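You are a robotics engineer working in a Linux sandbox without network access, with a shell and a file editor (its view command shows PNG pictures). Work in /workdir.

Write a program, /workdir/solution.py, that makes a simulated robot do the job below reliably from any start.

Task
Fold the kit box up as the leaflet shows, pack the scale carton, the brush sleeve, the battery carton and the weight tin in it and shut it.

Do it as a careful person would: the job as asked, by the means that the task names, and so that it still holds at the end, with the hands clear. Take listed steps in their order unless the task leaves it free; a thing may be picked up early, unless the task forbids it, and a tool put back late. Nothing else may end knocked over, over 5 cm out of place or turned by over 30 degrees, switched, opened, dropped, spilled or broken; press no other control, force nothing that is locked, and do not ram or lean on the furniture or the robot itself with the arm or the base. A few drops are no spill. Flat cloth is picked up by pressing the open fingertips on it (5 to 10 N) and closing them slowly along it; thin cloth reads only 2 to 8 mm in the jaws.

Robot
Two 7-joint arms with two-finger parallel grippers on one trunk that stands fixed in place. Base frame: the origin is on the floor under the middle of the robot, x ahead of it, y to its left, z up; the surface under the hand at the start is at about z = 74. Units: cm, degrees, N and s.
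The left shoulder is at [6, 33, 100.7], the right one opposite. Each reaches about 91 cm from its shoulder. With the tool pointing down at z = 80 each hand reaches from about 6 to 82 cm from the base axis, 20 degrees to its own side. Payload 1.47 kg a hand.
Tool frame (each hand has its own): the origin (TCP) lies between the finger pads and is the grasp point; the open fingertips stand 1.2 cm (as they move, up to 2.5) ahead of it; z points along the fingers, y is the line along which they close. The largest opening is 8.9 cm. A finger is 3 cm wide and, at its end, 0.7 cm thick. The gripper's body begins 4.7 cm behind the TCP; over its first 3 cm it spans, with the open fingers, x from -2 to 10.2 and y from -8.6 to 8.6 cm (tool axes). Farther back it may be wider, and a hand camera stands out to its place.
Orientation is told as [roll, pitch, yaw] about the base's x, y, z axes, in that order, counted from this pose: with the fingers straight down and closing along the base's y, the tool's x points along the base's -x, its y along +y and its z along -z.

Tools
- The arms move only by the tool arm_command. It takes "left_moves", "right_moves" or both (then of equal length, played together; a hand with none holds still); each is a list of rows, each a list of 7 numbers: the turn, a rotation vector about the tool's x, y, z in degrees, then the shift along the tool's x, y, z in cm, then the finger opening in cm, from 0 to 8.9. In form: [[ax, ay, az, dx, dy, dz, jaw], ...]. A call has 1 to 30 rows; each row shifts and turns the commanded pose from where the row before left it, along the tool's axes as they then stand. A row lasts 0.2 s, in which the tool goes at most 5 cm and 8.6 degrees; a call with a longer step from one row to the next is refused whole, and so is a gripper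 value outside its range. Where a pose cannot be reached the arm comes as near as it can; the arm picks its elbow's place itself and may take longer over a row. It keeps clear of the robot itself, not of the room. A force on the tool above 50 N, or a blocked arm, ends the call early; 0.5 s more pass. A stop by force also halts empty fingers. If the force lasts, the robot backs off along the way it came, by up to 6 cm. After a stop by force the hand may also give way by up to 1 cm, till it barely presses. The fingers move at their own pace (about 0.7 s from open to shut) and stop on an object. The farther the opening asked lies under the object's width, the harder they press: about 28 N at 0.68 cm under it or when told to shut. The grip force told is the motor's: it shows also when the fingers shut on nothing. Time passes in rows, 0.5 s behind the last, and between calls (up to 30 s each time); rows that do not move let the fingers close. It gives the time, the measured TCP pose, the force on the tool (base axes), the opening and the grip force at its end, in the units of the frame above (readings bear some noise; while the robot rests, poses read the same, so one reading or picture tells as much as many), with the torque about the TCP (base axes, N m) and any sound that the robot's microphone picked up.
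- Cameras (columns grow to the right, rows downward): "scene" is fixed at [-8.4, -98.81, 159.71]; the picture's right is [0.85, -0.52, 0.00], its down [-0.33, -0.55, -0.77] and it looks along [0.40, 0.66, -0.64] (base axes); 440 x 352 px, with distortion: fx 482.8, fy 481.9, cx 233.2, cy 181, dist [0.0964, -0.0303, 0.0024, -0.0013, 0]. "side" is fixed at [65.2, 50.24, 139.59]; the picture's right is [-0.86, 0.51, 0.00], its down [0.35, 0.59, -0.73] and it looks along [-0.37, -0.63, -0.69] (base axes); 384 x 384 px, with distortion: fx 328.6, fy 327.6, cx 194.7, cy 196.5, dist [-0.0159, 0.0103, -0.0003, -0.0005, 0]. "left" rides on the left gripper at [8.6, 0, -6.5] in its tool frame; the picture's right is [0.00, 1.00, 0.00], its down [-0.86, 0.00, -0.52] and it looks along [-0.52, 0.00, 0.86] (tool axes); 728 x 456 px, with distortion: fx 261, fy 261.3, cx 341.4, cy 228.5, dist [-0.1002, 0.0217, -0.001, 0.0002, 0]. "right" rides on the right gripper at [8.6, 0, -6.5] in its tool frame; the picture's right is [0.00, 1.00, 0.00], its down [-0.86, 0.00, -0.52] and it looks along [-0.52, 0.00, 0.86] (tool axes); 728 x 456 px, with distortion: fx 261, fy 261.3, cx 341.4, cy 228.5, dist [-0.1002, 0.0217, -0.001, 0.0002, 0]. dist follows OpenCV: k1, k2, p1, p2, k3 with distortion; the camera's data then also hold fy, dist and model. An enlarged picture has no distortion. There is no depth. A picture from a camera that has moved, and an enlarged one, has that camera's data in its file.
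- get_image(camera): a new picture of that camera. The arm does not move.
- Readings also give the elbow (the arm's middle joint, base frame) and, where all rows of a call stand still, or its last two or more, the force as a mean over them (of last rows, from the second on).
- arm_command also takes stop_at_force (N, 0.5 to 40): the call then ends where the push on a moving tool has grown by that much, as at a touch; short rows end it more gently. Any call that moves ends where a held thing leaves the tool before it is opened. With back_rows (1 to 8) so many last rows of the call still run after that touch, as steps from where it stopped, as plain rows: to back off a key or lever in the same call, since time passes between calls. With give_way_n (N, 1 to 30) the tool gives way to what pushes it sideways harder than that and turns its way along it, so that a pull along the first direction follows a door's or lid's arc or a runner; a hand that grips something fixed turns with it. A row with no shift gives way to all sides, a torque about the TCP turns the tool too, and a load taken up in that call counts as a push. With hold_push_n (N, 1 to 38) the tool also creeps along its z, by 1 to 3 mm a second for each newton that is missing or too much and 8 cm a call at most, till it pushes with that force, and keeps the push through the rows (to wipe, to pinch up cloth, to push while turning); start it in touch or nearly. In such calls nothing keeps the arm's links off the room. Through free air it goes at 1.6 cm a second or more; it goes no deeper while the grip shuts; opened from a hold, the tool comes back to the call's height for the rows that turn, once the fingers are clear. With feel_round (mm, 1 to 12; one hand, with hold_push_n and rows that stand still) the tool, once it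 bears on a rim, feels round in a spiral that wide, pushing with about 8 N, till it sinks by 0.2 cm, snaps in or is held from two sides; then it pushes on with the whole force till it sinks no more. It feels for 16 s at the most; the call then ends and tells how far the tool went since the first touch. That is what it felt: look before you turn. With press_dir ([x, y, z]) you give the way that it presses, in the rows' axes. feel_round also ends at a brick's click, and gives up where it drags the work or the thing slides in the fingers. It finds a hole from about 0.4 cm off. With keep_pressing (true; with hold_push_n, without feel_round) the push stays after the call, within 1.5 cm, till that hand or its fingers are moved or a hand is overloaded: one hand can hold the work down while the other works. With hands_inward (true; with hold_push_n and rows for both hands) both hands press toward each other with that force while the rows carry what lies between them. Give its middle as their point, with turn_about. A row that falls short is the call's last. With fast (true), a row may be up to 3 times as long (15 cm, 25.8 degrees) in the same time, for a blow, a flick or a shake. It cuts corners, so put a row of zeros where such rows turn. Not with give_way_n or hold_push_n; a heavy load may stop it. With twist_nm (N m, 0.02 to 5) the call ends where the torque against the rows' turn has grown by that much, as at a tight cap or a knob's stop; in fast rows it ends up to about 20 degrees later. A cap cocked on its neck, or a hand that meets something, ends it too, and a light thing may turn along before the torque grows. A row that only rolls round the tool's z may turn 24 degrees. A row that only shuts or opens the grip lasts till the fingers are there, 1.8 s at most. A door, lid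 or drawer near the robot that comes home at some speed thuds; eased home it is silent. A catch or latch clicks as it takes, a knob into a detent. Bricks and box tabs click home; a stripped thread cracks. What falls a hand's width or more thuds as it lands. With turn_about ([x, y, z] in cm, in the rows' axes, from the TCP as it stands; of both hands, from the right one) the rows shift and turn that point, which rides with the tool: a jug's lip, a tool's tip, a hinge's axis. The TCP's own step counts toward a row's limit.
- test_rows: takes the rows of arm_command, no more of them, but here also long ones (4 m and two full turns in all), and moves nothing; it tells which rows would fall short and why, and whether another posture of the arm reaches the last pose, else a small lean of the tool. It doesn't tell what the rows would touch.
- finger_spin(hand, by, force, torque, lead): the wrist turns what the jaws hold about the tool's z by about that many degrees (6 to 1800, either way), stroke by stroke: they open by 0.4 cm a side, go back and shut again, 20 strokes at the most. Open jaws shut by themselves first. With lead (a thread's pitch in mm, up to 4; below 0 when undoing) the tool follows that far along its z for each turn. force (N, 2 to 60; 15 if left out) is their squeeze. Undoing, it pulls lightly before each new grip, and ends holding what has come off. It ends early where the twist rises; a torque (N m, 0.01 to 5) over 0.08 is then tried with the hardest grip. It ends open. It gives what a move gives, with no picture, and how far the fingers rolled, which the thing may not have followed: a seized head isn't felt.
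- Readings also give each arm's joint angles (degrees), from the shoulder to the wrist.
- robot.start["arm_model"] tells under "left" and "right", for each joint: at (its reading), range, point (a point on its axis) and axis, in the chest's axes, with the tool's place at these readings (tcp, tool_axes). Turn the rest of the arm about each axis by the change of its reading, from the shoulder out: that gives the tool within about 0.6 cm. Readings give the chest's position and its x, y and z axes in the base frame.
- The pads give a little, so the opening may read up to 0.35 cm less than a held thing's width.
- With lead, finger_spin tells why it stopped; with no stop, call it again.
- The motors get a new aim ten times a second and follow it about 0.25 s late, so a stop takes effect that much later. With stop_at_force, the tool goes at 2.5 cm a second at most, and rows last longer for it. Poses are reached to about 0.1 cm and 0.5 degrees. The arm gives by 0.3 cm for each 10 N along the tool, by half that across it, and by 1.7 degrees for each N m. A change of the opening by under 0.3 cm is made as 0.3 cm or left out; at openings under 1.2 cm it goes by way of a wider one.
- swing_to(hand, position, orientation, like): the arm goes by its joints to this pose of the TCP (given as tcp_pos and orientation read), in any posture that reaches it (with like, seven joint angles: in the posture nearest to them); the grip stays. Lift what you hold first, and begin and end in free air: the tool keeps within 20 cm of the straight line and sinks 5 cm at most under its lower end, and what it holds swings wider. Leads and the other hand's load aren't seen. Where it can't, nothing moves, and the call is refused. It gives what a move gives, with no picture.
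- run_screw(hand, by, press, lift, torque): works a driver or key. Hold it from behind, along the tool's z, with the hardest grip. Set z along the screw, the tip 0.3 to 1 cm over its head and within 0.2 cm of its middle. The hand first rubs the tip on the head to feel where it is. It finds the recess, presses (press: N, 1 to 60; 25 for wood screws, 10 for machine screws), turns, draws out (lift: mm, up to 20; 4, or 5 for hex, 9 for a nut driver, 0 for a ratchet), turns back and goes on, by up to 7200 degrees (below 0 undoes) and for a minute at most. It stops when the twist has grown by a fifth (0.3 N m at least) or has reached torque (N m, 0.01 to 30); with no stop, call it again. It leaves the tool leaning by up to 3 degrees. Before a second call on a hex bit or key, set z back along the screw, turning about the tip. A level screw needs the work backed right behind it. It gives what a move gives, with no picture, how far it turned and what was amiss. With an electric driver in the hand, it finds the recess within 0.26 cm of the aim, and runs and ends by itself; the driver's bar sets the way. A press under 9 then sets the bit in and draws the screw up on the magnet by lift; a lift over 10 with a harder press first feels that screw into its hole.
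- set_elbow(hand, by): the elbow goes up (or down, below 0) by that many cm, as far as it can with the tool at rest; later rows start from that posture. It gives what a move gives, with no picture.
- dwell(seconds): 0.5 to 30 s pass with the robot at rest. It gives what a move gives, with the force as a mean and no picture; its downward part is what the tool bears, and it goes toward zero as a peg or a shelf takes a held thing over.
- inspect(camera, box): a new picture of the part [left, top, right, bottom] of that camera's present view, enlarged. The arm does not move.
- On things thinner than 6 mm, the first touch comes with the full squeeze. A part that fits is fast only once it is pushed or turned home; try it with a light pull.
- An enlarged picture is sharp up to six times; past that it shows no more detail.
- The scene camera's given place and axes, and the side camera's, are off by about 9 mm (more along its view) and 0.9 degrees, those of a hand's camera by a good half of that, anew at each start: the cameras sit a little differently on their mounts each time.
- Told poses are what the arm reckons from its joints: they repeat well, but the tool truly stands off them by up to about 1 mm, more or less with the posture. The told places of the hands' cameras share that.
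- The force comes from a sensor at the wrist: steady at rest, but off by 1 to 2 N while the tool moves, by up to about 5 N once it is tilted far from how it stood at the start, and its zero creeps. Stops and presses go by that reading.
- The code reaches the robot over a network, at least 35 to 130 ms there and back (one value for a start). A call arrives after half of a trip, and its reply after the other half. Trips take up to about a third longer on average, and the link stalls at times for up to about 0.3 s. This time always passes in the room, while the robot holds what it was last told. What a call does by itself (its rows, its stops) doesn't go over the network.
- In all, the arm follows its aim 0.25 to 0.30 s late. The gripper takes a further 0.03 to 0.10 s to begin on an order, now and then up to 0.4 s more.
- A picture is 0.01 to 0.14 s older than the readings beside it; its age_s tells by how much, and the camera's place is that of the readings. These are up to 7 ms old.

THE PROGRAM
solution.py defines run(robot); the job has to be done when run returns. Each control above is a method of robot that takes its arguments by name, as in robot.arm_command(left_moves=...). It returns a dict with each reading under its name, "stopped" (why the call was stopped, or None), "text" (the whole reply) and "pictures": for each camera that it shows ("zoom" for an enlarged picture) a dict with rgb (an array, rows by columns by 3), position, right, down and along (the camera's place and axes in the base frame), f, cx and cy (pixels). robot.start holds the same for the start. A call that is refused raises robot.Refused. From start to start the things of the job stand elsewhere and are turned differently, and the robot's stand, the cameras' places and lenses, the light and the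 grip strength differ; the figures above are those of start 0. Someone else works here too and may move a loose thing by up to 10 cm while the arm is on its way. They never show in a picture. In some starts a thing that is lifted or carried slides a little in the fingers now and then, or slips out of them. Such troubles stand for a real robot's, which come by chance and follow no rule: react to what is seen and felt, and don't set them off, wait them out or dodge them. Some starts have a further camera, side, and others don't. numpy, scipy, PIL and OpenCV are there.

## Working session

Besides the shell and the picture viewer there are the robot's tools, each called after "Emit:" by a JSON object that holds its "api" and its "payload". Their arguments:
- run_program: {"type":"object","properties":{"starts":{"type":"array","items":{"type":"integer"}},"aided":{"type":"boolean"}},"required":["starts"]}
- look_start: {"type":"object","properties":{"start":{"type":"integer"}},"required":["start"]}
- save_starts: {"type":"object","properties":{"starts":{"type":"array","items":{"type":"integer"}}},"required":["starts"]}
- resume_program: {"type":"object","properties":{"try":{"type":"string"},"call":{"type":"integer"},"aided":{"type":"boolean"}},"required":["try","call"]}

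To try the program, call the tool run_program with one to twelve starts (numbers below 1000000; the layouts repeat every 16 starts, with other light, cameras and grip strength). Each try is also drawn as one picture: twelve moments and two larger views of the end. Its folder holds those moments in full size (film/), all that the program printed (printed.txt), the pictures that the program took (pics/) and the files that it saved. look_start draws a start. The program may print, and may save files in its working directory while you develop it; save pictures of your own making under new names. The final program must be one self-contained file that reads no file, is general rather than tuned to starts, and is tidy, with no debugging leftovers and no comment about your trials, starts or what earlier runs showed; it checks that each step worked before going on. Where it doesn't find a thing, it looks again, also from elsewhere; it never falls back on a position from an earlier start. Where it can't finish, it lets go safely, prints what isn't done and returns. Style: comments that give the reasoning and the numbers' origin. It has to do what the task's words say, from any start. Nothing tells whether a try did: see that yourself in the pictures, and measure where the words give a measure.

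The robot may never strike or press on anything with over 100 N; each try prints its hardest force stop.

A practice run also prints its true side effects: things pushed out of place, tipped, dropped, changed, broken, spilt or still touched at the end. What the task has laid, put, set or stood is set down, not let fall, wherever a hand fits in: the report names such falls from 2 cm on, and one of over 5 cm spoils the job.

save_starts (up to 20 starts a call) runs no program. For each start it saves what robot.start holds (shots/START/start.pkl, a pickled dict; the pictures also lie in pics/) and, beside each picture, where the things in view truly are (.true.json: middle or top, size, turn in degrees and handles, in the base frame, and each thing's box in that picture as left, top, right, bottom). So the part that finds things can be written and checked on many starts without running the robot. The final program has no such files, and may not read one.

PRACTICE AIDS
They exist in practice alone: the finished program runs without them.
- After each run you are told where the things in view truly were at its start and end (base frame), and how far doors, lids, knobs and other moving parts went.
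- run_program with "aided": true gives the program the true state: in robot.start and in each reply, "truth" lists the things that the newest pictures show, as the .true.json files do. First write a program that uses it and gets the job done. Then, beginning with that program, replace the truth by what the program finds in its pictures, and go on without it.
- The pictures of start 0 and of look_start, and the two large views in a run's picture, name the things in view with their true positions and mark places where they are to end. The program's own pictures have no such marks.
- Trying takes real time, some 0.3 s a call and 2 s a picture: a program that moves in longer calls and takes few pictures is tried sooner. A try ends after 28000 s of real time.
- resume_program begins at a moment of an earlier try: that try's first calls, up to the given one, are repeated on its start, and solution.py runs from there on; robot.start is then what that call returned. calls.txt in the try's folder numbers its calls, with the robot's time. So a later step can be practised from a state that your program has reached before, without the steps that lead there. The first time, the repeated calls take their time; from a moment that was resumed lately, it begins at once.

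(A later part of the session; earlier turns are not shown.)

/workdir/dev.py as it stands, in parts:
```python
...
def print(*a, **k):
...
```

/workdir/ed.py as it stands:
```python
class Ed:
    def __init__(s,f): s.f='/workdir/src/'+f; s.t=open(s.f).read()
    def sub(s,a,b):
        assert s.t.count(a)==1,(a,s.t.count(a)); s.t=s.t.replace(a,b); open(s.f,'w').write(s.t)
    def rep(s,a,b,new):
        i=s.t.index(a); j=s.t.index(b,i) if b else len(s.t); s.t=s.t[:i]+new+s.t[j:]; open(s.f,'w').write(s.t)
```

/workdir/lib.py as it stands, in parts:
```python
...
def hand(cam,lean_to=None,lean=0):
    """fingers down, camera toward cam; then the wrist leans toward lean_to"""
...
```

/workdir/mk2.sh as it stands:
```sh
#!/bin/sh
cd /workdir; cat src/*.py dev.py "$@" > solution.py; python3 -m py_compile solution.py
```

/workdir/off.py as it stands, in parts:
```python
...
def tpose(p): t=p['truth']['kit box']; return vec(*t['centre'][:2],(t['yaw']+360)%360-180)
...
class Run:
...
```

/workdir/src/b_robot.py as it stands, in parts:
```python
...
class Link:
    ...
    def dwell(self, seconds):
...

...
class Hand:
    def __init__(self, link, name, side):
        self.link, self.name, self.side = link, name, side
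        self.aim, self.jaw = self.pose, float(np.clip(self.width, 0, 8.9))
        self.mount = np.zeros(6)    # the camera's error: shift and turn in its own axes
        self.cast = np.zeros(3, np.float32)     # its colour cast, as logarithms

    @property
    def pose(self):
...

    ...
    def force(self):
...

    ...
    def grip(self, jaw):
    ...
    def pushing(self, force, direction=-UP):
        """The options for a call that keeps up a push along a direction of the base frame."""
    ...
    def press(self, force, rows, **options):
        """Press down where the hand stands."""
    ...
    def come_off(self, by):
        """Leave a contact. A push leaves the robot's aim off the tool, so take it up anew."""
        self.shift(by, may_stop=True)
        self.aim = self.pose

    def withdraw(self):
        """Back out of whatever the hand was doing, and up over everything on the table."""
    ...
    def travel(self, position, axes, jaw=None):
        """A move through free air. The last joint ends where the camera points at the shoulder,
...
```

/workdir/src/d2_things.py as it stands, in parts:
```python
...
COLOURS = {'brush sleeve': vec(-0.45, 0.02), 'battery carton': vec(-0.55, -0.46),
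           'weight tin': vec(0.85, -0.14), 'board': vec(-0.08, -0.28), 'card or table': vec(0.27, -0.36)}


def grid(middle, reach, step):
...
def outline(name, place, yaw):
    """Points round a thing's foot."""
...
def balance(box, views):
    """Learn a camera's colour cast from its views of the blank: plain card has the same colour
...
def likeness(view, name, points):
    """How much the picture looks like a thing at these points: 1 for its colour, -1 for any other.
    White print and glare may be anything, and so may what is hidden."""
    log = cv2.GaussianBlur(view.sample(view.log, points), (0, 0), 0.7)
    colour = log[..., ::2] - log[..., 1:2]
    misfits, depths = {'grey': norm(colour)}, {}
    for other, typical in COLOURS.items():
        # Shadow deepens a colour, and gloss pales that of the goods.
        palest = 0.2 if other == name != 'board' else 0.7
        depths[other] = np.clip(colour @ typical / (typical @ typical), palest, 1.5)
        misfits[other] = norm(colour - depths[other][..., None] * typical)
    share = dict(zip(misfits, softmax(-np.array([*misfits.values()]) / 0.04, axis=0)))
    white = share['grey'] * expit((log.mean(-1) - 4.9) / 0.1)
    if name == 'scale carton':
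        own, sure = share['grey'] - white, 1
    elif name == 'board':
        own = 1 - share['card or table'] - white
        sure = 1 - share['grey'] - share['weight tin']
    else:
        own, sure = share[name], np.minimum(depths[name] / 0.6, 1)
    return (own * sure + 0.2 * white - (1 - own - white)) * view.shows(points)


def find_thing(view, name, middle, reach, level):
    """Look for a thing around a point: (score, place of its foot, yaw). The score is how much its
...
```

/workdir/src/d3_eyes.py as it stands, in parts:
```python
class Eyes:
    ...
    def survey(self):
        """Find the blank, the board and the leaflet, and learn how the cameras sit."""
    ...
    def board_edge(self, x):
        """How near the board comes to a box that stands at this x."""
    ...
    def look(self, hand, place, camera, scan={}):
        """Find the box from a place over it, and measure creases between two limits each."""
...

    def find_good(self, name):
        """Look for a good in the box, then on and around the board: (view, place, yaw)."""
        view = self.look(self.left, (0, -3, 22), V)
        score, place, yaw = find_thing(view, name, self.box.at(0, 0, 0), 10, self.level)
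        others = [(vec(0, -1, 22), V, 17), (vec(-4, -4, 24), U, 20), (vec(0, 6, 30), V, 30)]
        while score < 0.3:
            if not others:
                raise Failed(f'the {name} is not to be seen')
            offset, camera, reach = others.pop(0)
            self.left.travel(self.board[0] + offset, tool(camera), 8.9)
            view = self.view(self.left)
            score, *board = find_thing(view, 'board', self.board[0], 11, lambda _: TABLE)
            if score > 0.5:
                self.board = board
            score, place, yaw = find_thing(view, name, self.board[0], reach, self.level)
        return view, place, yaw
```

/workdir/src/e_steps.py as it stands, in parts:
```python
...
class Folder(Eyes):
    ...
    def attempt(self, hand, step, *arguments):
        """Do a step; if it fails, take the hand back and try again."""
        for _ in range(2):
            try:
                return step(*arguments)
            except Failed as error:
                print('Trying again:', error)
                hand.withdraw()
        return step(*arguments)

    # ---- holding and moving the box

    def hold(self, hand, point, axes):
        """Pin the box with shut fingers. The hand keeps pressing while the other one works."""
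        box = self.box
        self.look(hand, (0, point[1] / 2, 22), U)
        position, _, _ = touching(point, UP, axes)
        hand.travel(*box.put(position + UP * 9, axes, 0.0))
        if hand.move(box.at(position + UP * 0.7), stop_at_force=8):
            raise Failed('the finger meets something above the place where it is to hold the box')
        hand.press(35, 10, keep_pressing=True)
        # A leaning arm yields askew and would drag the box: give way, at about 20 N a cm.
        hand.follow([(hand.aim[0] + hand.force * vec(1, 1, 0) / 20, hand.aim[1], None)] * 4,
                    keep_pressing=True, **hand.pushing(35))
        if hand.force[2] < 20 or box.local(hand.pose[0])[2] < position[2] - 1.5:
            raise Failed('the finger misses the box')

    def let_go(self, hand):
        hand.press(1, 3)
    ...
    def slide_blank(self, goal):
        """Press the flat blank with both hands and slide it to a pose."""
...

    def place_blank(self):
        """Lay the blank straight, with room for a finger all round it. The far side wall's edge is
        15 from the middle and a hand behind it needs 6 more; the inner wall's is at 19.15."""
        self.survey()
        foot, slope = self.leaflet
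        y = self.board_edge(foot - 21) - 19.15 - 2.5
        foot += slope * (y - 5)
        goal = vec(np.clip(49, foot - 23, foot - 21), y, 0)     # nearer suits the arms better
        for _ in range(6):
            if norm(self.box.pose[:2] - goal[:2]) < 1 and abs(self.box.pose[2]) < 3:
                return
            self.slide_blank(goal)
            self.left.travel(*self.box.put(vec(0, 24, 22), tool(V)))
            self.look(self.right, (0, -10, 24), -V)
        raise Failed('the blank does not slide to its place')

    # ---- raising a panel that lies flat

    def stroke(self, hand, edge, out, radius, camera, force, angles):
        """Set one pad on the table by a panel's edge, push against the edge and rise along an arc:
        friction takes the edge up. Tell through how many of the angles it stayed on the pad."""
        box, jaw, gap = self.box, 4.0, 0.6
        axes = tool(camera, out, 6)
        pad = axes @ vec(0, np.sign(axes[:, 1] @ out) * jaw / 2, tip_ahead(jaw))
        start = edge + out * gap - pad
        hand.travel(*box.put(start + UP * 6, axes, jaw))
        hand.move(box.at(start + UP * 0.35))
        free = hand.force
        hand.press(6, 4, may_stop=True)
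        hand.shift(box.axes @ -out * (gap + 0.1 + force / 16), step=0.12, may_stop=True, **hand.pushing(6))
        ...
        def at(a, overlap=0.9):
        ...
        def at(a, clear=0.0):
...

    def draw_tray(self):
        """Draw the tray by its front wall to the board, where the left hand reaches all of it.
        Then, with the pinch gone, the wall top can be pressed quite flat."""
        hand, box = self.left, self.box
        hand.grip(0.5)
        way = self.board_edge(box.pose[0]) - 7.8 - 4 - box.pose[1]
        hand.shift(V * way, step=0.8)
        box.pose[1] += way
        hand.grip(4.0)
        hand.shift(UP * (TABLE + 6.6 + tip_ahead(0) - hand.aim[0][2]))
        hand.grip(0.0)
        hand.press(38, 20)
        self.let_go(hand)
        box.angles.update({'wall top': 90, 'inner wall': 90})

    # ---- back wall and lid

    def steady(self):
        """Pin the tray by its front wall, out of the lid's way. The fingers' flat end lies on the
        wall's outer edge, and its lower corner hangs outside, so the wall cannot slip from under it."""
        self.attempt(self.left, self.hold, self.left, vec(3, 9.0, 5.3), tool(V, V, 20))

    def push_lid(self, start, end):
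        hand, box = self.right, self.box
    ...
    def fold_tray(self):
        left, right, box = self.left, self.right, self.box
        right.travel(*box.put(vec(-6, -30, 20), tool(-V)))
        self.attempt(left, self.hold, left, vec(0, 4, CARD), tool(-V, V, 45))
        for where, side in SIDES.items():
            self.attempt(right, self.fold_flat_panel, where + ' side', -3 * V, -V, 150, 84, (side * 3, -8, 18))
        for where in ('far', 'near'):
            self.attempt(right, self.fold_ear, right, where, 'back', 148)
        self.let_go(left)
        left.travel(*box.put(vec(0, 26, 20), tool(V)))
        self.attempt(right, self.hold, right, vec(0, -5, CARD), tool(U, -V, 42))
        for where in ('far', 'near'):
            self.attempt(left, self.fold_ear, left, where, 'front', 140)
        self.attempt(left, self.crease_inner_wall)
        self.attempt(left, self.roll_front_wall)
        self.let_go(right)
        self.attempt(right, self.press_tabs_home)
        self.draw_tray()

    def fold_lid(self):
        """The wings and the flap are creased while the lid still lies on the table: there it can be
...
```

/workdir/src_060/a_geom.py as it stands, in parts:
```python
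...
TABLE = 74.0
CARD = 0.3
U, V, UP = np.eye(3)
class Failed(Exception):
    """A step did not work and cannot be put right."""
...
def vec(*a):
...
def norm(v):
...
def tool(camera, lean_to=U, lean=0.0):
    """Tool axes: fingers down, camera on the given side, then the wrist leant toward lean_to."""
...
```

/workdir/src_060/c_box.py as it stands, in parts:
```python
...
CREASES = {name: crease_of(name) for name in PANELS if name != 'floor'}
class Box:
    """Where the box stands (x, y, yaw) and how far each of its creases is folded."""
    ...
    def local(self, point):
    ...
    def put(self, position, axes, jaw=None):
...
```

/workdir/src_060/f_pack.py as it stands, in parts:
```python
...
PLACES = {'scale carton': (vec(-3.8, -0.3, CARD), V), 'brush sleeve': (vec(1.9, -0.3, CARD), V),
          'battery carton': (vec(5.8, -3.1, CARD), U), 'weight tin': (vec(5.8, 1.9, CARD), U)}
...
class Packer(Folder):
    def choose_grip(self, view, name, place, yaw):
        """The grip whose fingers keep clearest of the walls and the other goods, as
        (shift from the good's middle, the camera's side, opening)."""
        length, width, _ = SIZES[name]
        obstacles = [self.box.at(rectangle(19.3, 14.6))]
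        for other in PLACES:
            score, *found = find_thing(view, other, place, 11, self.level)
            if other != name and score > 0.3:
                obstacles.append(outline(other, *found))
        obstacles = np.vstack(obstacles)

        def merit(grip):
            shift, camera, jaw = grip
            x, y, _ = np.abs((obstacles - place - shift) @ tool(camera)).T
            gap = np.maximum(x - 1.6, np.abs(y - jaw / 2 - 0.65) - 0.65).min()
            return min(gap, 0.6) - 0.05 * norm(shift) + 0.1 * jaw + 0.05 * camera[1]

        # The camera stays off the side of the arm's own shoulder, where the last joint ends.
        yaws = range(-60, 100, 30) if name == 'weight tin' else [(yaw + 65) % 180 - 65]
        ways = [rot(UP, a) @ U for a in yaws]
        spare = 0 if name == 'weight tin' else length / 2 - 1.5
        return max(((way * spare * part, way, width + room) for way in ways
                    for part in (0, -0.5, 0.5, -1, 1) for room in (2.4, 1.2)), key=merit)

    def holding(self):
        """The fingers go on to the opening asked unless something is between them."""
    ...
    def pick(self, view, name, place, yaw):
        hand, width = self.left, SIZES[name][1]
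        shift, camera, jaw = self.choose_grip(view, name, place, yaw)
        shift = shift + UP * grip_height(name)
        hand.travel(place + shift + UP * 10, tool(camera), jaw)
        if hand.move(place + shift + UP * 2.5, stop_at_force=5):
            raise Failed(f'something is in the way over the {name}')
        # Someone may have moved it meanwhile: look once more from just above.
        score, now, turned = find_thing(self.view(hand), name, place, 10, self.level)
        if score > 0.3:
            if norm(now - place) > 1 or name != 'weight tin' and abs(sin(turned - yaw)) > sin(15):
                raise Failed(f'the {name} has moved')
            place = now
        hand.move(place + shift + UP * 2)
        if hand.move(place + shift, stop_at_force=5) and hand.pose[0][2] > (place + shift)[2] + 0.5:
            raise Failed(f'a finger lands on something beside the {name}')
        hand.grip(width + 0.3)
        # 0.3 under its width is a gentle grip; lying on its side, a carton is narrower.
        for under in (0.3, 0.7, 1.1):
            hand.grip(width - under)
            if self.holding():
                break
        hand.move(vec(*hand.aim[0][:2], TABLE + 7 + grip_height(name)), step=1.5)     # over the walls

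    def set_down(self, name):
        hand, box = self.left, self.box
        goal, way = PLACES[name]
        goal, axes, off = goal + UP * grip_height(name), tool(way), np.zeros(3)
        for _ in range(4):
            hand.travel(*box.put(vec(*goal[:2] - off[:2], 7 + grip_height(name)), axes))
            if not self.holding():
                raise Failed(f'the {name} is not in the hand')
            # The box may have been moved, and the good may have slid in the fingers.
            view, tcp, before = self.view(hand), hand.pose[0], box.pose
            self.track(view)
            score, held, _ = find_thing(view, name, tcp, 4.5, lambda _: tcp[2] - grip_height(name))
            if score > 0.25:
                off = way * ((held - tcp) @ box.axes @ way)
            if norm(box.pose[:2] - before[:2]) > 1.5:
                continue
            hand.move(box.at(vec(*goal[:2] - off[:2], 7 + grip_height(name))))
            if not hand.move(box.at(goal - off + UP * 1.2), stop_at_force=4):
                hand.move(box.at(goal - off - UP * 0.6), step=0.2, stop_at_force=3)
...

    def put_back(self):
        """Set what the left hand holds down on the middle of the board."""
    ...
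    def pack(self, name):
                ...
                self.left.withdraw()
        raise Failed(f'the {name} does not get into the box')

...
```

View /workdir/v/m.png

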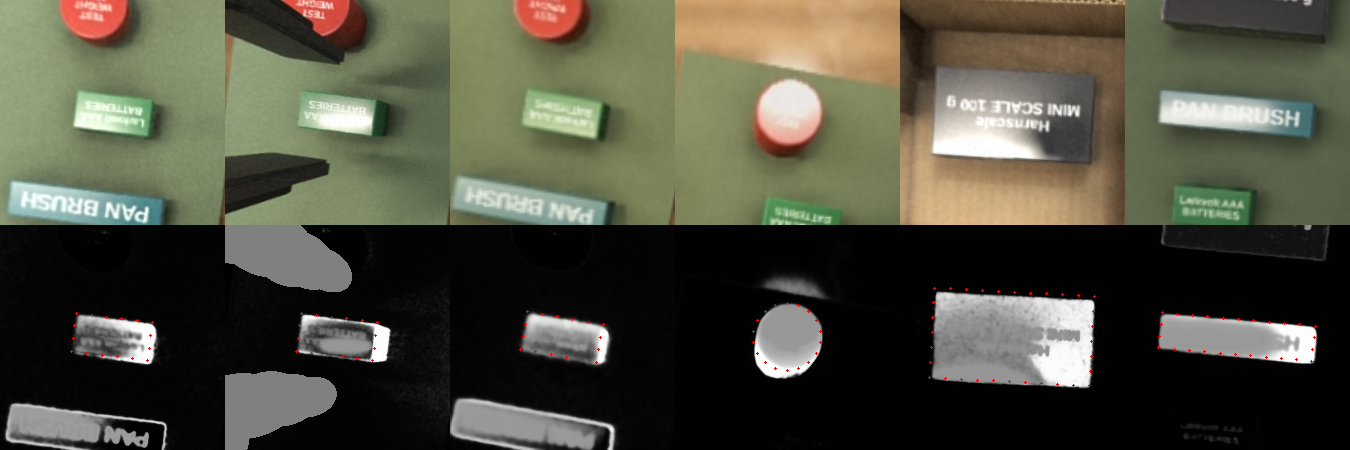

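```bash
cd /workdir; python3 - <<'E'
from ed import Ed
e=Ed('d2_things.py')
e.sub("""    share = dict(zip""","""    misfits['board'] += np.maximum(log.mean(-1) - 5.1, 0)   # it is matt: bright green is a good in glare
    share = dict(zip""")
e=Ed('d3_eyes.py')
e.rep("    def find_good",None,'''    def find_good(self, name):
        """Look for a good in the box and on and around the board, from other sides if glare hides
        it: (view, place, yaw)."""
        for shift, camera, reach in ((vec(0, -1, 22), V, 17), (vec(0, -4, 25), U, 20), (vec(-5, 3, 28), V, 30)):
            view = self.look(self.left, shift - 2 * V, camera)
            score, place, yaw = find_thing(view, name, self.box.at(0, 0, 0), 10, self.level)
            if score < 0.25:
                self.left.travel(self.board[0] + shift, tool(camera), 8.9)
                view = self.view(self.left)
                score, *board = find_thing(view, 'board', self.board[0], 11, lambda _: TABLE)
                if score > 0.5:
                    self.board = board
                score, place, yaw = find_thing(view, name, self.board[0], reach, self.level)
            if score >= 0.25:       # the print on other things reaches 0.15
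                return view, place, yaw
        raise Failed(f'the {name} is not to be seen')


''')
E
OMP_NUM_THREADS=1 python3 t20.py
cat > t21.py <<'E'
# false positives: best score for a good where it is absent (wide search), runs only
from off import *
from multiprocessing import Pool
G=['scale carton','brush sleeve','battery carton','weight tin']
def one(name):
    out=[]; r=Run(name); ns=[n for n,p in r.ps.items() if p['tag'].startswith('view_from') and p['hand']=='left']
    balance(Box(tpose(r.ps[ns[0]])),[r.view(n) for n in ns])
    for n,p in r.ps.items():
        if 'find_good' not in p['tag']: continue
        r.link.left.mount=p['mount']; w=r.view(n); T=p['truth']; inbox=p['tag'].startswith('look')
        for g in G:
            for reach in ((10,) if inbox else (17,30)):
                s,pl,yaw=find_thing(w,g,vec(*T['kit box' if inbox else 'goods board']['centre']),reach,lambda q:74.3 if inbox else 74.9)
                if norm((pl-T[g]['centre'])[:2])>1.5: out.append((g,reach,s,name[-2:],n,pl.round(0)[:2].tolist()))
    return out
res=sum(Pool(2).map(one,sys.argv[1:],1),[])
for g in G:
    for reach in (10,17,30):
        x=sorted([o[2:] for o in res if o[:2]==(g,reach)],reverse=True); print(g,reach,len(x),*['%.2f(%s:%d %s)'%a for a in x[:3]])
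E
time OMP_NUM_THREADS=1 python3 t21.py 060_start19 060_start23 061_start17 062_start18 062_start20 062_start21
```

```text
scale shot 23 med 0.57 maxerr 1.0 0.38(116:0) 0.45(9:0) 0.45(105:0)
scale find_good 7 med 0.67 maxerr 0.4 0.49(t20:466) 0.52(t21:452) 0.55(t21:446)
scale pick 5 med 0.62 maxerr 0.2 0.43(t20:470) 0.61(t18:449) 0.62(t17:449)
scale set_down 10 med 0.69 maxerr 0.5 0.51(t20:504) 0.62(t19:637) 0.62(t20:478)
scale look 35 med 0.52 maxerr 0.2 0.33(t20:486) 0.33(t20:515) 0.34(t20:538)
brush shot 23 med 0.89 maxerr 0.9 0.81(112:0) 0.87(0:0) 0.87(105:0)
brush find_good 13 med 0.82 maxerr 0.2 0.42(t19:599) 0.42(t19:625) 0.49(t21:452)
brush pick 5 med 0.62 maxerr 0.2 0.51(t20:496) 0.61(t19:629) 0.62(t17:475)
brush look 25 med 0.77 maxerr 0.2 0.61(t19:645) 0.62(t19:648) 0.63(t20:515)
batte shot 23 med 0.97 maxerr 0.9 0.75(112:0) 0.82(6:0) 0.95(13:0)
batte find_good 18 med 0.72 maxerr 0.2 0.46(t21:452) 0.55(t20:492) 0.55(t20:466)
batte pick 9 med 0.58 maxerr 0.1 0.32(t20:522) 0.36(t19:655) 0.43(t17:501)
batte set_down 5 med 0.50 maxerr 1.3 0.48(t18:535) 0.49(t17:535) 0.50(t19:689)
batte look 15 med 0.58 maxerr 0.3 0.48(t20:538) 0.49(t20:564) 0.52(t20:541)
weigh shot 23 med 0.88 maxerr 1.0 0.28(6:0) 0.37(0:0) 0.44(13:0)
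weigh find_good 23 med 0.82 maxerr 0.3 0.27(t21:449) 0.77(t21:446) 0.77(t21:452)
weigh pick 6 med 0.67 maxerr 0.3 0.50(t20:548) 0.56(t18:527) 0.65(t23:534)
weigh set_down 5 med 0.87 maxerr 0.2 0.76(t20:556) 0.83(t19:689) 0.87(t18:535)
weigh look 5 med 0.97 maxerr 0.2 0.95(t20:564) 0.96(t18:543) 0.97(t23:550)
scale carton 10 6 -0.44(17:442 [42.0, 3.0]) -0.46(23:449 [46.0, 8.0]) -0.48(20:463 [49.0, 10.0])
scale carton 17 12 0.00(20:544 [52.0, 36.0]) 0.00(20:518 [49.0, 36.0]) 0.00(20:492 [52.0, 36.0])
scale carton 30 0
brush sleeve 10 16 -0.06(20:486 [43.0, -2.0]) -0.08(18:465 [44.0, -5.0]) -0.08(18:468 [44.0, -5.0])
brush sleeve 17 8 0.23(20:518 [48.0, 0.0]) 0.22(20:544 [48.0, 0.0]) 0.00(19:677 [51.0, 34.0])
brush sleeve 30 0
battery carton 10 26 0.15(18:494 [45.0, -7.0]) 0.15(18:465 [45.0, -7.0]) 0.15(18:468 [45.0, -7.0])
battery carton 17 5 0.00(23:530 [40.0, 30.0]) 0.00(20:544 [56.0, 35.0]) 0.00(19:677 [56.0, 34.0])
battery carton 30 0
weight tin 10 36 0.16(18:468 [45.0, -7.0]) 0.15(18:465 [45.0, -7.0]) 0.15(20:486 [43.0, -4.0])
weight tin 17 0
weight tin 30 0
real	0m52.313s
user	1m34.012s
sys	0m0.692s
```

```bash
cd /workdir; python3 - <<'E'
from ed import Ed
e=Ed('d2_things.py')
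e.sub("""'card or table': vec(0.27, -0.36)}
""","""'card or table': vec(0.27, -0.36)}
SEEN = 0.25     # a good scores 0.3 in full glare and 0.7 without; the print on other things, 0.15
""")
e=Ed('d3_eyes.py')
e.sub("if score < 0.25:","if score < SEEN:")
e.sub("if score >= 0.25:       # the print on other things reaches 0.15","if score >= SEEN:")
e=Ed('f_pack.py')
e.sub("if other != name and score > 0.3:","if other != name and score >= SEEN:")
e.sub("        if score > 0.3:","        if score >= SEEN:")
e.sub("if score > 0.25:","if score >= SEEN:")
e.rep("        goal, way = PLACES[name]\n        for tries","        raise Failed(f'the {name} does not get",'''        set_down = False
        for tries in range(9):
            view, place, yaw = self.find_good(name)
            inside = (np.abs(self.box.local(outline(name, place, yaw))[:, :2]) < (9.5, 7.5)).all()
            placed = set_down and norm(self.box.local(place) - PLACES[name][0]) < 1.5
            # If it has fallen into the box and cannot be bettered, it is packed all the same.
            if inside and (placed or tries > 4):
                return
            try:
                self.pick(view, name, place, yaw)
                self.set_down(name)
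                set_down = True
            except Failed as error:
                print('Trying again:', error)
                set_down = False
                if self.holding():
                    self.put_back()
                self.left.withdraw()
''')
e=Ed('b_robot.py')
e.sub("""as logarithms
""","""as logarithms
        self.pinning = 0    # the force with which it is to keep the box pinned
""")
e.sub("""        self.shift(by, may_stop=True)
        self.aim = self.pose
""","""        self.shift(by, may_stop=True)
        self.aim, self.pinning = self.pose, 0
""")
e=Ed('e_steps.py')
e.sub("""                hand.withdraw()
        return step""","""                hand.withdraw()
                for holder in (self.left, self.right):
                    if holder.pinning:      # a stop by force also ends its push
                        holder.press(holder.pinning, 15, keep_pressing=True)
        return step""")
e.sub("def hold(self, hand, point, axes):","def hold(self, hand, point, axes, force=35):")
e.sub("hand.press(35, 10, keep_pressing=True)","hand.press(force, 10, keep_pressing=True)")
e.sub("**hand.pushing(35))","**hand.pushing(force))")
e.sub("if hand.force[2] < 20 or","if hand.force[2] < force / 2 or")
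e.sub("""            raise Failed('the finger misses the box')
""","""            raise Failed('the finger misses the box')
        hand.pinning = force
""")
e.sub("vec(3, 9.0, 5.3), tool(V, V, 20))","vec(3, 9.0, 5.3), tool(V, V, 20), 20)")
e.rep("    def place_blank(self):","    # ---- raising a panel",'''    def place_blank(self):
        """Lay the blank straight, with room for a finger all round it, and pin it. The far side
        wall's edge is 15 from the middle and a hand behind it needs 6 more; the inner wall's is
        at 19.15."""
        left, right = self.left, self.right
        self.survey()
        foot, slope = self.leaflet
        y = self.board_edge(foot - 21) - 19.15 - 2.5
        foot += slope * (y - 5)
        goal = vec(np.clip(49, foot - 23, foot - 21), y, 0)     # nearer suits the arms better

        def in_place(slack):
            return norm(self.box.pose[:2] - goal[:2]) < slack and abs(self.box.pose[2]) < 3 * slack

        for _ in range(7):
            if in_place(1):
                right.travel(*self.box.put(vec(-6, -30, 20), tool(-V)))
                self.attempt(left, self.hold, left, vec(0, 4, CARD), tool(-V, V, 45))
                self.look(right, (-3, -8, 18), -V)
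                if in_place(2):
                    return
                self.let_go(left)
                left.travel(*self.box.put(vec(0, 24, 22), tool(V)))
            self.slide_blank(goal)
            left.travel(*self.box.put(vec(0, 24, 22), tool(V)))
            self.look(right, (0, -10, 24), -V)
        raise Failed('the blank does not slide to its place')

''')
e.sub("""        right.travel(*box.put(vec(-6, -30, 20), tool(-V)))
        self.attempt(left, self.hold, left, vec(0, 4, CARD), tool(-V, V, 45))
        for where, side""","""        for where, side""")
E
./mk2.sh; for r in 060_start19 060_start23 061_start17 062_start18 062_start20 062_start21; do awk '/ stroke:/{if(!s){n++;s=1}} /view:/{s=0} /push_over/{if(n){printf "%d ",n;n=0}} /crease_inner/{if(n){printf "%d ",n;n=0}} END{print ""}' runs/$r/log.txt; done
```

```text
2 2 2 2 2 2 2 2 
2 2 2 2 2 2 
2 2 2 2 2 2 
2 2 2 2 2 2 
2 2 2 2 2 2 
2 2 2 2 2 2 
```

Emit:
{"api": "run_program", "payload": {"starts": [7,21,26], "aided": true}}

```text
start 7: the program ran to its end; ended at 1168 s after 589 calls; force stops 0; side effects: none; picture: runs/064_start7/film.png
truly, at the start (base frame, cm): kit box middle [46.5, -15.5, 74.1], turned -179.0 degrees; scale carton middle [54.6, 13.2, 75.9], turned -90.0 degrees; kit box inside top [46.5, -15.7, 74.3], turned -179.0 degrees; brush sleeve middle [46.6, 13.2, 75.7], turned -90.0 degrees; battery carton middle [40.6, 14.1, 75.7], turned -90.0 degrees; weight tin middle [34.1, 12.1, 75.8], turned -90.0 degrees; kit box right side middle [34.2, -15.7, 74.1], turned to 0.0 degrees (shut 90.0, open 0.0); kit box back wall middle [46.7, -25.9, 74.1], turned to -0.0 degrees (shut 90.0, open 0.0); kit box front wall middle [46.4, -5.2, 74.1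], turned to -0.0 degrees (shut 90.0, open 0.0); kit box right back ear middle [34.4, -26.0, 74.1], turned to 0.0 degrees (shut 90.0, open 0.0); kit box right front ear middle [34.1, -5.5, 74.1], turned to -0.0 degrees (shut 90.0, open 0.0); kit box wall top middle [46.3, -2.2, 74.1], turned to -0.0 degrees (shut 90.0, open 0.0); kit box left side middle [58.9, -15.4, 74.1], turned to 0.0 degrees (shut 90.0, open 0.0); kit box inner wall middle [46.3, 0.7, 74.1], turned to -0.0 degrees (shut 90.0, open 0.0); kit box left back ear middle [59.0, -25.6, 74.1], turned to 0.0 degrees (shut 90.0, open 0.0); kit box lid middle [46.8, -35.7, 74.1], turned to 0.0 degrees (shut 90.0, open 0.0)
truly, at the end (base frame, cm): kit box middle [45.9, -7.0, 74.1], turned 180.0 degrees; scale carton middle [42.1, -7.1, 75.3], turned -90.0 degrees; kit box inside top [45.9, -7.2, 74.3], turned 180.0 degrees; brush sleeve middle [47.9, -7.1, 75.1], turned -90.0 degrees; battery carton middle [51.9, -10.4, 75.1], turned -179.0 degrees; weight tin middle [51.8, -5.4, 75.2], turned -179.0 degrees; kit box right back ear middle [39.1, -14.3, 76.8], turned to 89.6 degrees (shut 90.0, open 0.0); kit box back wall middle [45.9, -14.7, 76.8], turned to 89.2 degrees (shut 90.0, open 0.0); kit box lid middle [45.9, -7.6, 79.3], turned to 92.2 degrees (shut 90.0, open 0.0); goods board middle [44.6, 13.2, 74.4], turned -90.0 degrees; kit box left back ear middle [52.6, -14.4, 76.8], turned to 89.6 degrees (shut 90.0, open 0.0); kit box right lid wing middle [36.7, -7.2, 77.2], turned to 90.4 degrees (shut 90.0, open 0.0); kit box right side middle [36.3, -6.9, 76.8], turned to 89.4 degrees (shut 90.0, open 0.0); kit box wall top middle [46.0, 0.4, 79.5], turned to 87.2 degrees (shut 90.0, open 0.0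); kit box left lid wing middle [55.2, -7.4, 77.2], turned to 88.5 degrees (shut 90.0, open 0.0); kit box left side middle [55.6, -7.1, 76.8], turned to 89.4 degrees (shut 90.0, open 0.0)
truly, parts that move: kit box right side turns from 90 (shut) to 0 (open) degrees: 0 at the start, 0 to 145.6 on the way, 89.4 at the end; kit box back wall turns from 90 (shut) to 0 (open) degrees: -0 at the start, -1.2 to 89.4 on the way, 89.2 at the end; kit box front wall turns from 90 (shut) to 0 (open) degrees: -0 at the start, -0 to 90.6 on the way, 89.5 at the end; kit box right back ear turns from 90 (shut) to 0 (open) degrees: 0 at the start, -26 to 146.8 on the way, 89.6 at the end; kit box right front ear turns from 90 (shut) to 0 (open) degrees: -0 at the start, -26.1 to 140.1 on the way, 89.6 at the end; kit box wall top turns from 90 (shut) to 0 (open) degrees: -0 at the start, -0 to 87.6 on the way, 87.2 at the end; kit box left side turns from 90 (shut) to 0 (open) degrees: 0 at the start, 0 to 140.2 on the way, 89.4 at the end; kit box inner wall turns from 90 (shut) to 0 (open) degrees: -0 at the start, -2.5 to 121.6 on the way, 92.1 at the end
The box is folded, packed and shut.

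start 21: the program ran to its end; ended at 1143 s after 591 calls; force stops 0; side effects: none; picture: runs/064_start21/film.png
truly, at the start (base frame, cm): kit box middle [39.7, -18.9, 74.1], turned 173.0 degrees; scale carton middle [56.1, 9.9, 75.9], turned -100.0 degrees; kit box inside top [39.7, -19.0, 74.3], turned 173.0 degrees; brush sleeve middle [48.3, 11.3, 75.7], turned -100.0 degrees; battery carton middle [42.5, 13.4, 75.7], turned -100.0 degrees; weight tin middle [35.8, 12.5, 75.8], turned -100.0 degrees; goods board middle [46.3, 11.7, 74.4], turned -100.0 degrees; kit box back wall middle [38.4, -29.1, 74.1], turned to -0.0 degrees (shut 90.0, open 0.0); kit box left side middle [51.9, -20.4, 74.1], turned to 0.0 degrees (shut 90.0, open 0.0); kit box left back ear middle [50.7, -30.5, 74.1], turned to 0.0 degrees (shut 90.0, open 0.0); kit box inner wall middle [41.7, -2.7, 74.1], turned to -0.0 degrees (shut 90.0, open 0.0); kit box front wall middle [40.9, -8.6, 74.1], turned to -0.0 degrees (shut 90.0, open 0.0); kit box lid middle [37.3, -38.8, 74.1], turned to 0.0 degrees (shut 90.0, open 0.0); kit box left front ear middle [53.1, -10.2, 74.1], turned to -0.0 degrees (shut 90.0, open 0.0); kit box left lid wing middle [48.4, -40.5, 74.1], turned to 0.0 degrees (shut 90.0, open 0.0); kit box right side middle [27.5, -17.4, 74.1], turned to -0.0 degrees (shut 90.0, open 0.0)
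truly, at the end (base frame, cm): kit box middle [44.5, -10.1, 74.1], turned 175.0 degrees; scale carton middle [40.9, -10.0, 75.3], turned -95.0 degrees; kit box inside top [44.5, -10.3, 74.3], turned 175.0 degrees; brush sleeve middle [46.6, -10.5, 75.1], turned -95.0 degrees; battery carton middle [50.1, -14.0, 75.1], turned 176.0 degrees; weight tin middle [50.7, -8.8, 75.2], turned 166.0 degrees; kit box right back ear middle [37.2, -16.8, 76.8], turned to 89.5 degrees (shut 90.0, open 0.0); kit box back wall middle [43.8, -17.9, 76.8], turned to 87.6 degrees (shut 90.0, open 0.0); kit box lid middle [44.5, -10.8, 79.4], turned to 92.4 degrees (shut 90.0, open 0.0); kit box left back ear middle [50.6, -18.0, 76.8], turned to 89.5 degrees (shut 90.0, open 0.0); kit box right lid wing middle [35.4, -9.7, 77.4], turned to 91.1 degrees (shut 90.0, open 0.0); kit box right side middle [34.9, -9.3, 76.8], turned to 89.4 degrees (shut 90.0, open 0.0); goods board middle [46.3, 11.7, 74.4], turned -100.0 degrees; kit box left lid wing middle [53.7, -11.3, 77.4], turned to 88.7 degrees (shut 90.0, open 0.0); kit box left side middle [54.2, -11.0, 76.8], turned to 89.4 degrees (shut 90.0, open 0.0); kit box wall top middle [45.2, -2.8, 79.5], turned to 78.6 degrees (shut 90.0, open 0.0)
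truly, parts that move: kit box back wall turns from 90 (shut) to 0 (open) degrees: -0 at the start, -0.7 to 90.3 on the way, 87.6 at the end; kit box left side turns from 90 (shut) to 0 (open) degrees: 0 at the start, 0 to 141.5 on the way, 89.4 at the end; kit box left back ear turns from 90 (shut) to 0 (open) degrees: 0 at the start, -14.2 to 144.3 on the way, 89.5 at the end; kit box inner wall turns from 90 (shut) to 0 (open) degrees: -0 at the start, -2.4 to 125.2 on the way, 100.5 at the end; kit box front wall turns from 90 (shut) to 0 (open) degrees: -0 at the start, -0 to 90.6 on the way, 89.6 at the end; kit box lid turns from 90 (shut) to 0 (open) degrees: 0 at the start, -2.2 to 92.4 on the way, 92.4 at the end; kit box left front ear turns from 90 (shut) to 0 (open) degrees: -0 at the start, -14.2 to 138.6 on the way, 89.6 at the end; kit box left lid wing turns from 90 (shut) to 0 (open) degrees: 0 at the start, 0 to 148.8 on the way, 88.7 at the end
The box is folded, packed and shut.

start 26: the program ran to its end; ended at 1130 s after 603 calls; force stops 0; side effects: none; picture: runs/064_start26/film.png
truly, at the start (base frame, cm): kit box middle [43.1, -18.7, 74.1], turned 154.0 degrees; scale carton middle [54.4, 14.3, 75.9], turned -106.0 degrees; kit box inside top [43.1, -18.8, 74.3], turned 154.0 degrees; brush sleeve middle [46.7, 16.5, 75.7], turned -106.0 degrees; battery carton middle [41.2, 19.1, 75.7], turned -106.0 degrees; weight tin middle [34.4, 18.9, 75.8], turned -106.0 degrees; goods board middle [44.7, 17.0, 74.4], turned -106.0 degrees; kit box front wall middle [47.7, -9.4, 74.1], turned to -0.0 degrees (shut 90.0, open 0.0); kit box right side middle [32.1, -13.2, 74.1], turned to 0.0 degrees (shut 90.0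, open 0.0); kit box back wall middle [38.5, -27.9, 74.1], turned to -0.0 degrees (shut 90.0, open 0.0); kit box wall top middle [49.1, -6.7, 74.1], turned to -0.0 degrees (shut 90.0, open 0.0); kit box left side middle [54.2, -24.1, 74.1], turned to 0.0 degrees (shut 90.0, open 0.0); kit box right front ear middle [36.7, -4.0, 74.1], turned to -0.0 degrees (shut 90.0, open 0.0); kit box inner wall middle [50.4, -4.1, 74.1], turned to -0.0 degrees (shut 90.0, open 0.0); kit box left front ear middle [58.7, -15.0, 74.1], turned to -0.0 degrees (shut 90.0, open 0.0); kit box right back ear middle [27.6, -22.4, 74.1], turned to 0.0 degrees (shut 90.0, open 0.0)
truly, at the end (base frame, cm): kit box middle [41.9, -4.8, 74.1], turned 177.0 degrees; scale carton middle [38.1, -5.0, 75.3], turned -92.0 degrees; kit box inside top [41.9, -5.0, 74.3], turned 177.0 degrees; brush sleeve middle [43.8, -5.0, 75.1], turned -93.0 degrees; battery carton middle [47.6, -8.3, 75.1], turned 177.0 degrees; weight tin middle [47.8, -3.4, 75.2], turned 161.0 degrees; kit box back wall middle [41.5, -12.6, 76.8], turned to 87.6 degrees (shut 90.0, open 0.0); kit box right back ear middle [34.8, -11.8, 76.8], turned to 89.5 degrees (shut 90.0, open 0.0); goods board middle [44.7, 17.0, 74.4], turned -106.0 degrees; kit box left back ear middle [48.2, -12.6, 76.8], turned to 89.5 degrees (shut 90.0, open 0.0); kit box lid middle [41.9, -5.5, 79.4], turned to 92.8 degrees (shut 90.0, open 0.0); kit box wall top middle [42.4, 2.5, 79.5], turned to 80.4 degrees (shut 90.0, open 0.0); kit box right lid wing middle [32.8, -4.7, 77.4], turned to 90.8 degrees (shut 90.0, open 0.0); kit box right side middle [32.3, -4.3, 76.8], turned to 89.5 degrees (shut 90.0, open 0.0); kit box right front ear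 middle [35.6, 2.9, 76.8], turned to 89.6 degrees (shut 90.0, open 0.0); kit box left lid wing middle [51.1, -5.8, 77.4], turned to 88.9 degrees (shut 90.0, open 0.0)
truly, parts that move: kit box front wall turns from 90 (shut) to 0 (open) degrees: -0 at the start, -0 to 90.6 on the way, 89.5 at the end; kit box right side turns from 90 (shut) to 0 (open) degrees: 0 at the start, 0 to 146 on the way, 89.5 at the end; kit box back wall turns from 90 (shut) to 0 (open) degrees: -0 at the start, -1.4 to 90 on the way, 87.6 at the end; kit box wall top turns from 90 (shut) to 0 (open) degrees: -0 at the start, -0 to 80.8 on the way, 80.4 at the end; kit box left side turns from 90 (shut) to 0 (open) degrees: 0 at the start, 0 to 141.1 on the way, 89.5 at the end; kit box right front ear turns from 90 (shut) to 0 (open) degrees: -0 at the start, -27.4 to 141.9 on the way, 89.6 at the end; kit box inner wall turns from 90 (shut) to 0 (open) degrees: -0 at the start, -3.1 to 121.3 on the way, 98.7 at the end; kit box left front ear turns from 90 (shut) to 0 (open) degrees: -0 at the start, -13.4 to 138.1 on the way, 89.6 at the end
The box is folded, packed and shut.
```

```bash
cd /workdir; python3 rep.py 064; for r in 064_start7 064_start21 064_start26 062_start21; do echo $r; grep "draw_tray\|press_tabs" runs/$r/log.txt | sed 's/:[0-9]* / /; s/  */ /g' | cut -c1-140 | grep "=\|F(.* [1-9][0-9])"; done
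```

```text
== runs/064_start21
  33 survey 39.7,-18.9,-7.0 leaflet [np.float64(68.5), np.float64(0.12)] mounts 0.4,-0.3,0.3,0.3,0.1,0.2 -0.1,0.3,-0.8,-0.1,-0.2,0.4
  250 t527 roll_front_wall L(3.4 7.9 8.3) F(1 2 -2) w4.32 fw=91 iw=69 nfe=91 ffe=91 box=44.2,-20.3,-3 STOP row 4 (left hand): the held thing left the tool
  584 gap 0
  584 PRINT The box is folded, packed and shut.
  see min [0.16, 0.18, 0.18, 0.2] Fmax (40, 274, 'draw_tray')
   ns85/86 fs85/84 fs82/81 fbe86/86 ns81/83 nbe85/86 fs81/81 ffe81/82 ns82/84 nfe80/82 nw89/91 fw88/89 f72/70 bw34/-0
   sc-0.53 sc0.56 sc0.52 sc0.53 sc0.51 br-0.40 br0.67 br0.56 br0.46 br0.56 ba-0.06 ba0.75 ba0.46 ba0.64 ba0.45 we-0.09 we0.78 we0.68 we0.88 we0.96
== runs/064_start26
  33 survey 43.1,-18.7,-26.3 leaflet [np.float64(63.5), np.float64(0.040000000000000036)] mounts 0.3,0.2,0.7,-0.1,-0.3,-0.1 -0.3,-0.1,0.0,0.1,0.2,-0.2
  596 gap 0
  596 PRINT The box is folded, packed and shut.
  see min [0.16, 0.16, 0.16, 0.17] Fmax (40, 286, 'draw_tray')
   ns87/87 fs84/84 fs81/81 fbe86/86 ns83/84 nbe86/87 fs79/80 ffe81/82 ns84/85 nfe84/84 nw87/91 fw87/89 f71/71 bw34/-0
   sc-0.44 sc0.61 sc0.65 sc0.74 sc0.51 br-0.16 br0.68 br0.62 br0.56 br0.65 ba0.13 ba0.71 ba0.53 ba0.66 ba0.52 we0.09 we0.82 we0.55 we0.79 we0.97
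== runs/064_start7
  33 survey 46.4,-15.6,1.1 leaflet [np.float64(67.25), np.float64(0.06)] mounts -0.3,0.0,0.1,-0.3,-0.3,-0.7 -0.0,0.6,-0.9,0.2,-0.2,-0.3
  582 gap -2
  582 PRINT The box is folded, packed and shut.
  see min [0.15, 0.17, 0.18, 0.19] Fmax (40, 272, 'draw_tray')
   ns84/87 fs84/83 fs81/81 fbe86/86 ns83/84 nbe86/86 fs80/81 ffe80/82 ns84/85 nfe82/82 nw87/90 fw88/89 f70/70 bw36/-0
   sc-0.51 sc0.64 sc0.54 sc0.65 sc0.52 br-0.15 br0.82 br0.66 br0.60 br0.79 ba0.14 ba0.84 ba0.64 ba0.68 ba0.60 we0.08 we0.81 we0.64 we0.90 we0.96
064_start7
257 t551 press_tabs_home R(-8.9 -5.9 18.1) F(-1 -0 1) w0.0 wt=58
259 t554 press_tabs_home R(-6.4 7.2 8.5) F(-1 -0 1) w0.0 box=45.6,-17.1,1
260 t556 press_tabs_home R(-6.4 7.2 8.0) F(-3 -1 10) w0.0 wt=59 iw=119
261 t558 press_tabs_home R(-6.4 7.2 7.9) F(-6 -4 19) w0.0 wt=66 iw=114 bw=-1 box=45.6,-17.1,1/1
262 t560 press_tabs_home R(-6.3 7.3 7.8) F(-7 -3 25) w0.0 wt=80 iw=100 nside=89 fside=89 fbe=85 box=45.7,-17.1,1/1 HEARD click, click
263 t560 press_tabs_home R(-6.5 7.2 9.0) F(-1 -0 1) w0.0 bw=0 box=45.7,-17,1
268 t570 draw_tray L(3.8 17.2 5.1) F(-0 -1 2) w0.96 box=45.7,-7.2,1
269 t571 draw_tray L(3.6 7.5 5.0) F(-1 -0 -1) w4.0 wt=79 box=45.7,-7.2,2
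272 t578 draw_tray L(3.9 7.1 8.1) F(-12 6 38) w0.0 fw=91 wt=88 iw=92 box=46,-7.3,1
064_start21
259 t554 press_tabs_home R(-8.9 -6.1 18.0) F(1 0 -0) w0.0 wt=56 iw=121
261 t558 press_tabs_home R(-6.5 7.3 8.6) F(0 0 -0) w0.0 iw=120
262 t560 press_tabs_home R(-6.5 7.3 8.0) F(-2 -2 8) w0.0 wt=58
263 t561 press_tabs_home R(-6.5 7.3 7.9) F(-7 -3 18) w0.0 wt=67 iw=113
264 t563 press_tabs_home R(-6.5 7.3 7.7) F(-6 -6 25) w0.0 wt=80 iw=100 bw=-1 nside=89 fside=89 HEARD click, click
265 t564 press_tabs_home R(-6.5 7.3 9.0) F(0 0 -0) w0.0 bw=0 box=44.3,-20.4,-3
270 t572 draw_tray L(3.2 17.2 5.5) F(1 -2 4) w0.96 box=44.3,-10.3,-3
271 t574 draw_tray L(3.6 6.9 5.5) F(0 1 -0) w4.0 wt=79
274 t581 draw_tray L(3.9 6.9 8.2) F(-11 7 38) w0.0 fw=91 nfe=91 ffe=91 box=44.6,-10.5,-3
064_start26
271 t553 press_tabs_home R(-8.9 -6.0 18.1) F(-0 -1 1) w0.0 wt=59
273 t557 press_tabs_home R(-6.4 7.2 8.6) F(0 -1 1) w0.0 iw=119 box=42,-15.1,-2
274 t558 press_tabs_home R(-6.4 7.2 8.0) F(-3 -2 8) w0.0 wt=60 box=42.1,-15.1,-2
275 t560 press_tabs_home R(-6.4 7.3 8.0) F(-6 -4 20) w0.0 wt=66 iw=114 bw=-1 box=42.1,-15.1,-2/1
276 t562 press_tabs_home R(-6.4 7.3 7.8) F(-6 -5 23) w0.0 wt=80 iw=100 nside=89 fside=89 HEARD click, click
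277 t562 press_tabs_home R(-6.3 7.1 9.2) F(0 -1 1) w0.0 bw=0 box=42,-15,-2
282 t572 draw_tray L(3.2 17.3 5.1) F(0 -2 4) w0.97 box=42,-5.2,-2
283 t574 draw_tray L(3.4 7.3 5.1) F(-0 -0 0) w3.97 wt=79
286 t580 draw_tray L(3.8 7.1 8.2) F(-11 6 38) w0.0 fw=91 wt=81 iw=98 nfe=91 ffe=91 box=42.3,-5.3,-2
062_start21
255 t536 press_tabs_home R(-8.9 -6.0 18.0) F(0 0 -0) w0.0 wt=59 iw=120
258 t541 press_tabs_home R(-6.4 7.2 8.0) F(-2 -2 8) w0.0 wt=61 iw=119
259 t542 press_tabs_home R(-6.4 7.3 7.9) F(-5 -2 17) w0.0 wt=70 iw=110 bw=-1 box=44.3,-20.1,-2/1
260 t544 press_tabs_home R(-6.3 7.3 7.8) F(-7 -3 26) w0.0 wt=80 iw=100 nside=89 fside=89 HEARD click, click
261 t545 press_tabs_home R(-6.4 7.2 9.0) F(1 -0 -1) w0.0 bw=0 box=44.3,-20.1,-2
262 t546 press_tabs_home R(-10.4 7.1 13.1) F(0 -0 -0) w0.0 box=44.3,-20,-2
266 t553 draw_tray L(3.3 17.4 5.2) F(0 -1 2) w0.96 box=44.4,-9.9,-1
267 t555 draw_tray L(3.5 7.4 5.1) F(0 1 -0) w4.0 wt=79 box=44.4,-9.8,-1
270 t562 draw_tray L(3.7 7.0 8.2) F(-11 7 38) w0.0 wt=90 iw=90 box=44.6,-10,-2
```

```bash
cd /workdir; python3 - <<'E'
from ed import Ed
e=Ed('e_steps.py')
e.rep("    def draw_tray(self):","    # ---- back wall and lid",'''    def draw_tray(self):
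        """Draw the tray by its front wall to the board, where the left hand reaches all of it."""
        hand, box = self.left, self.box
        hand.grip(0.5)
        way = self.board_edge(box.pose[0]) - 7.8 - 4 - box.pose[1]
        hand.shift(V * way, step=0.8)
        box.pose[1] += way
        hand.grip(4.0)
        hand.shift(UP * 9)

    def flatten_wall_top(self):
        """The tabs catch while the wall top still slopes. The fingers' flat end, laid across it,
        bears on its inner edge, where a push has the most leverage."""
        self.hold(self.left, vec(0, 6.0, 5.7), tool(V, V, -5), 38)
        self.link.dwell(4)
        self.let_go(self.left)
        self.box.angles.update({'wall top': 90, 'inner wall': 90})

''')
e.sub("""        self.draw_tray()
""","""        self.draw_tray()
        self.attempt(left, self.flatten_wall_top)
""")
E
cat > exp/r1.py <<'E'


def run(robot):
    job = Packer(robot); job.left.aim = job.left.pose
    job.box = Box((44.3, -10.3, -3)); job.left.mount = vec(0.4,-0.3,0.3,0.3,0.1,0.2)
    job.box.angles.update({name: 90 for name in CREASES if 'side' in name or 'front' in name or 'ear' in name})
    job.box.angles.update({'wall top': 83, 'inner wall': 97})
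    job.left.shift(UP * 9)
    job.flatten_wall_top()
    job.look(job.left, (0, 0, 22), U)
E
./mk2.sh exp/r1.py; sed -n 268,274p runs/064_start21/calls.txt | cut -c1-150
```

```text
268 568.3 s arm_command
269 569.1 s arm_command
270 572.3 s arm_command
271 574.0 s arm_command
272 574.8 s arm_command
273 576.0 s arm_command
274 580.6 s arm_command
```

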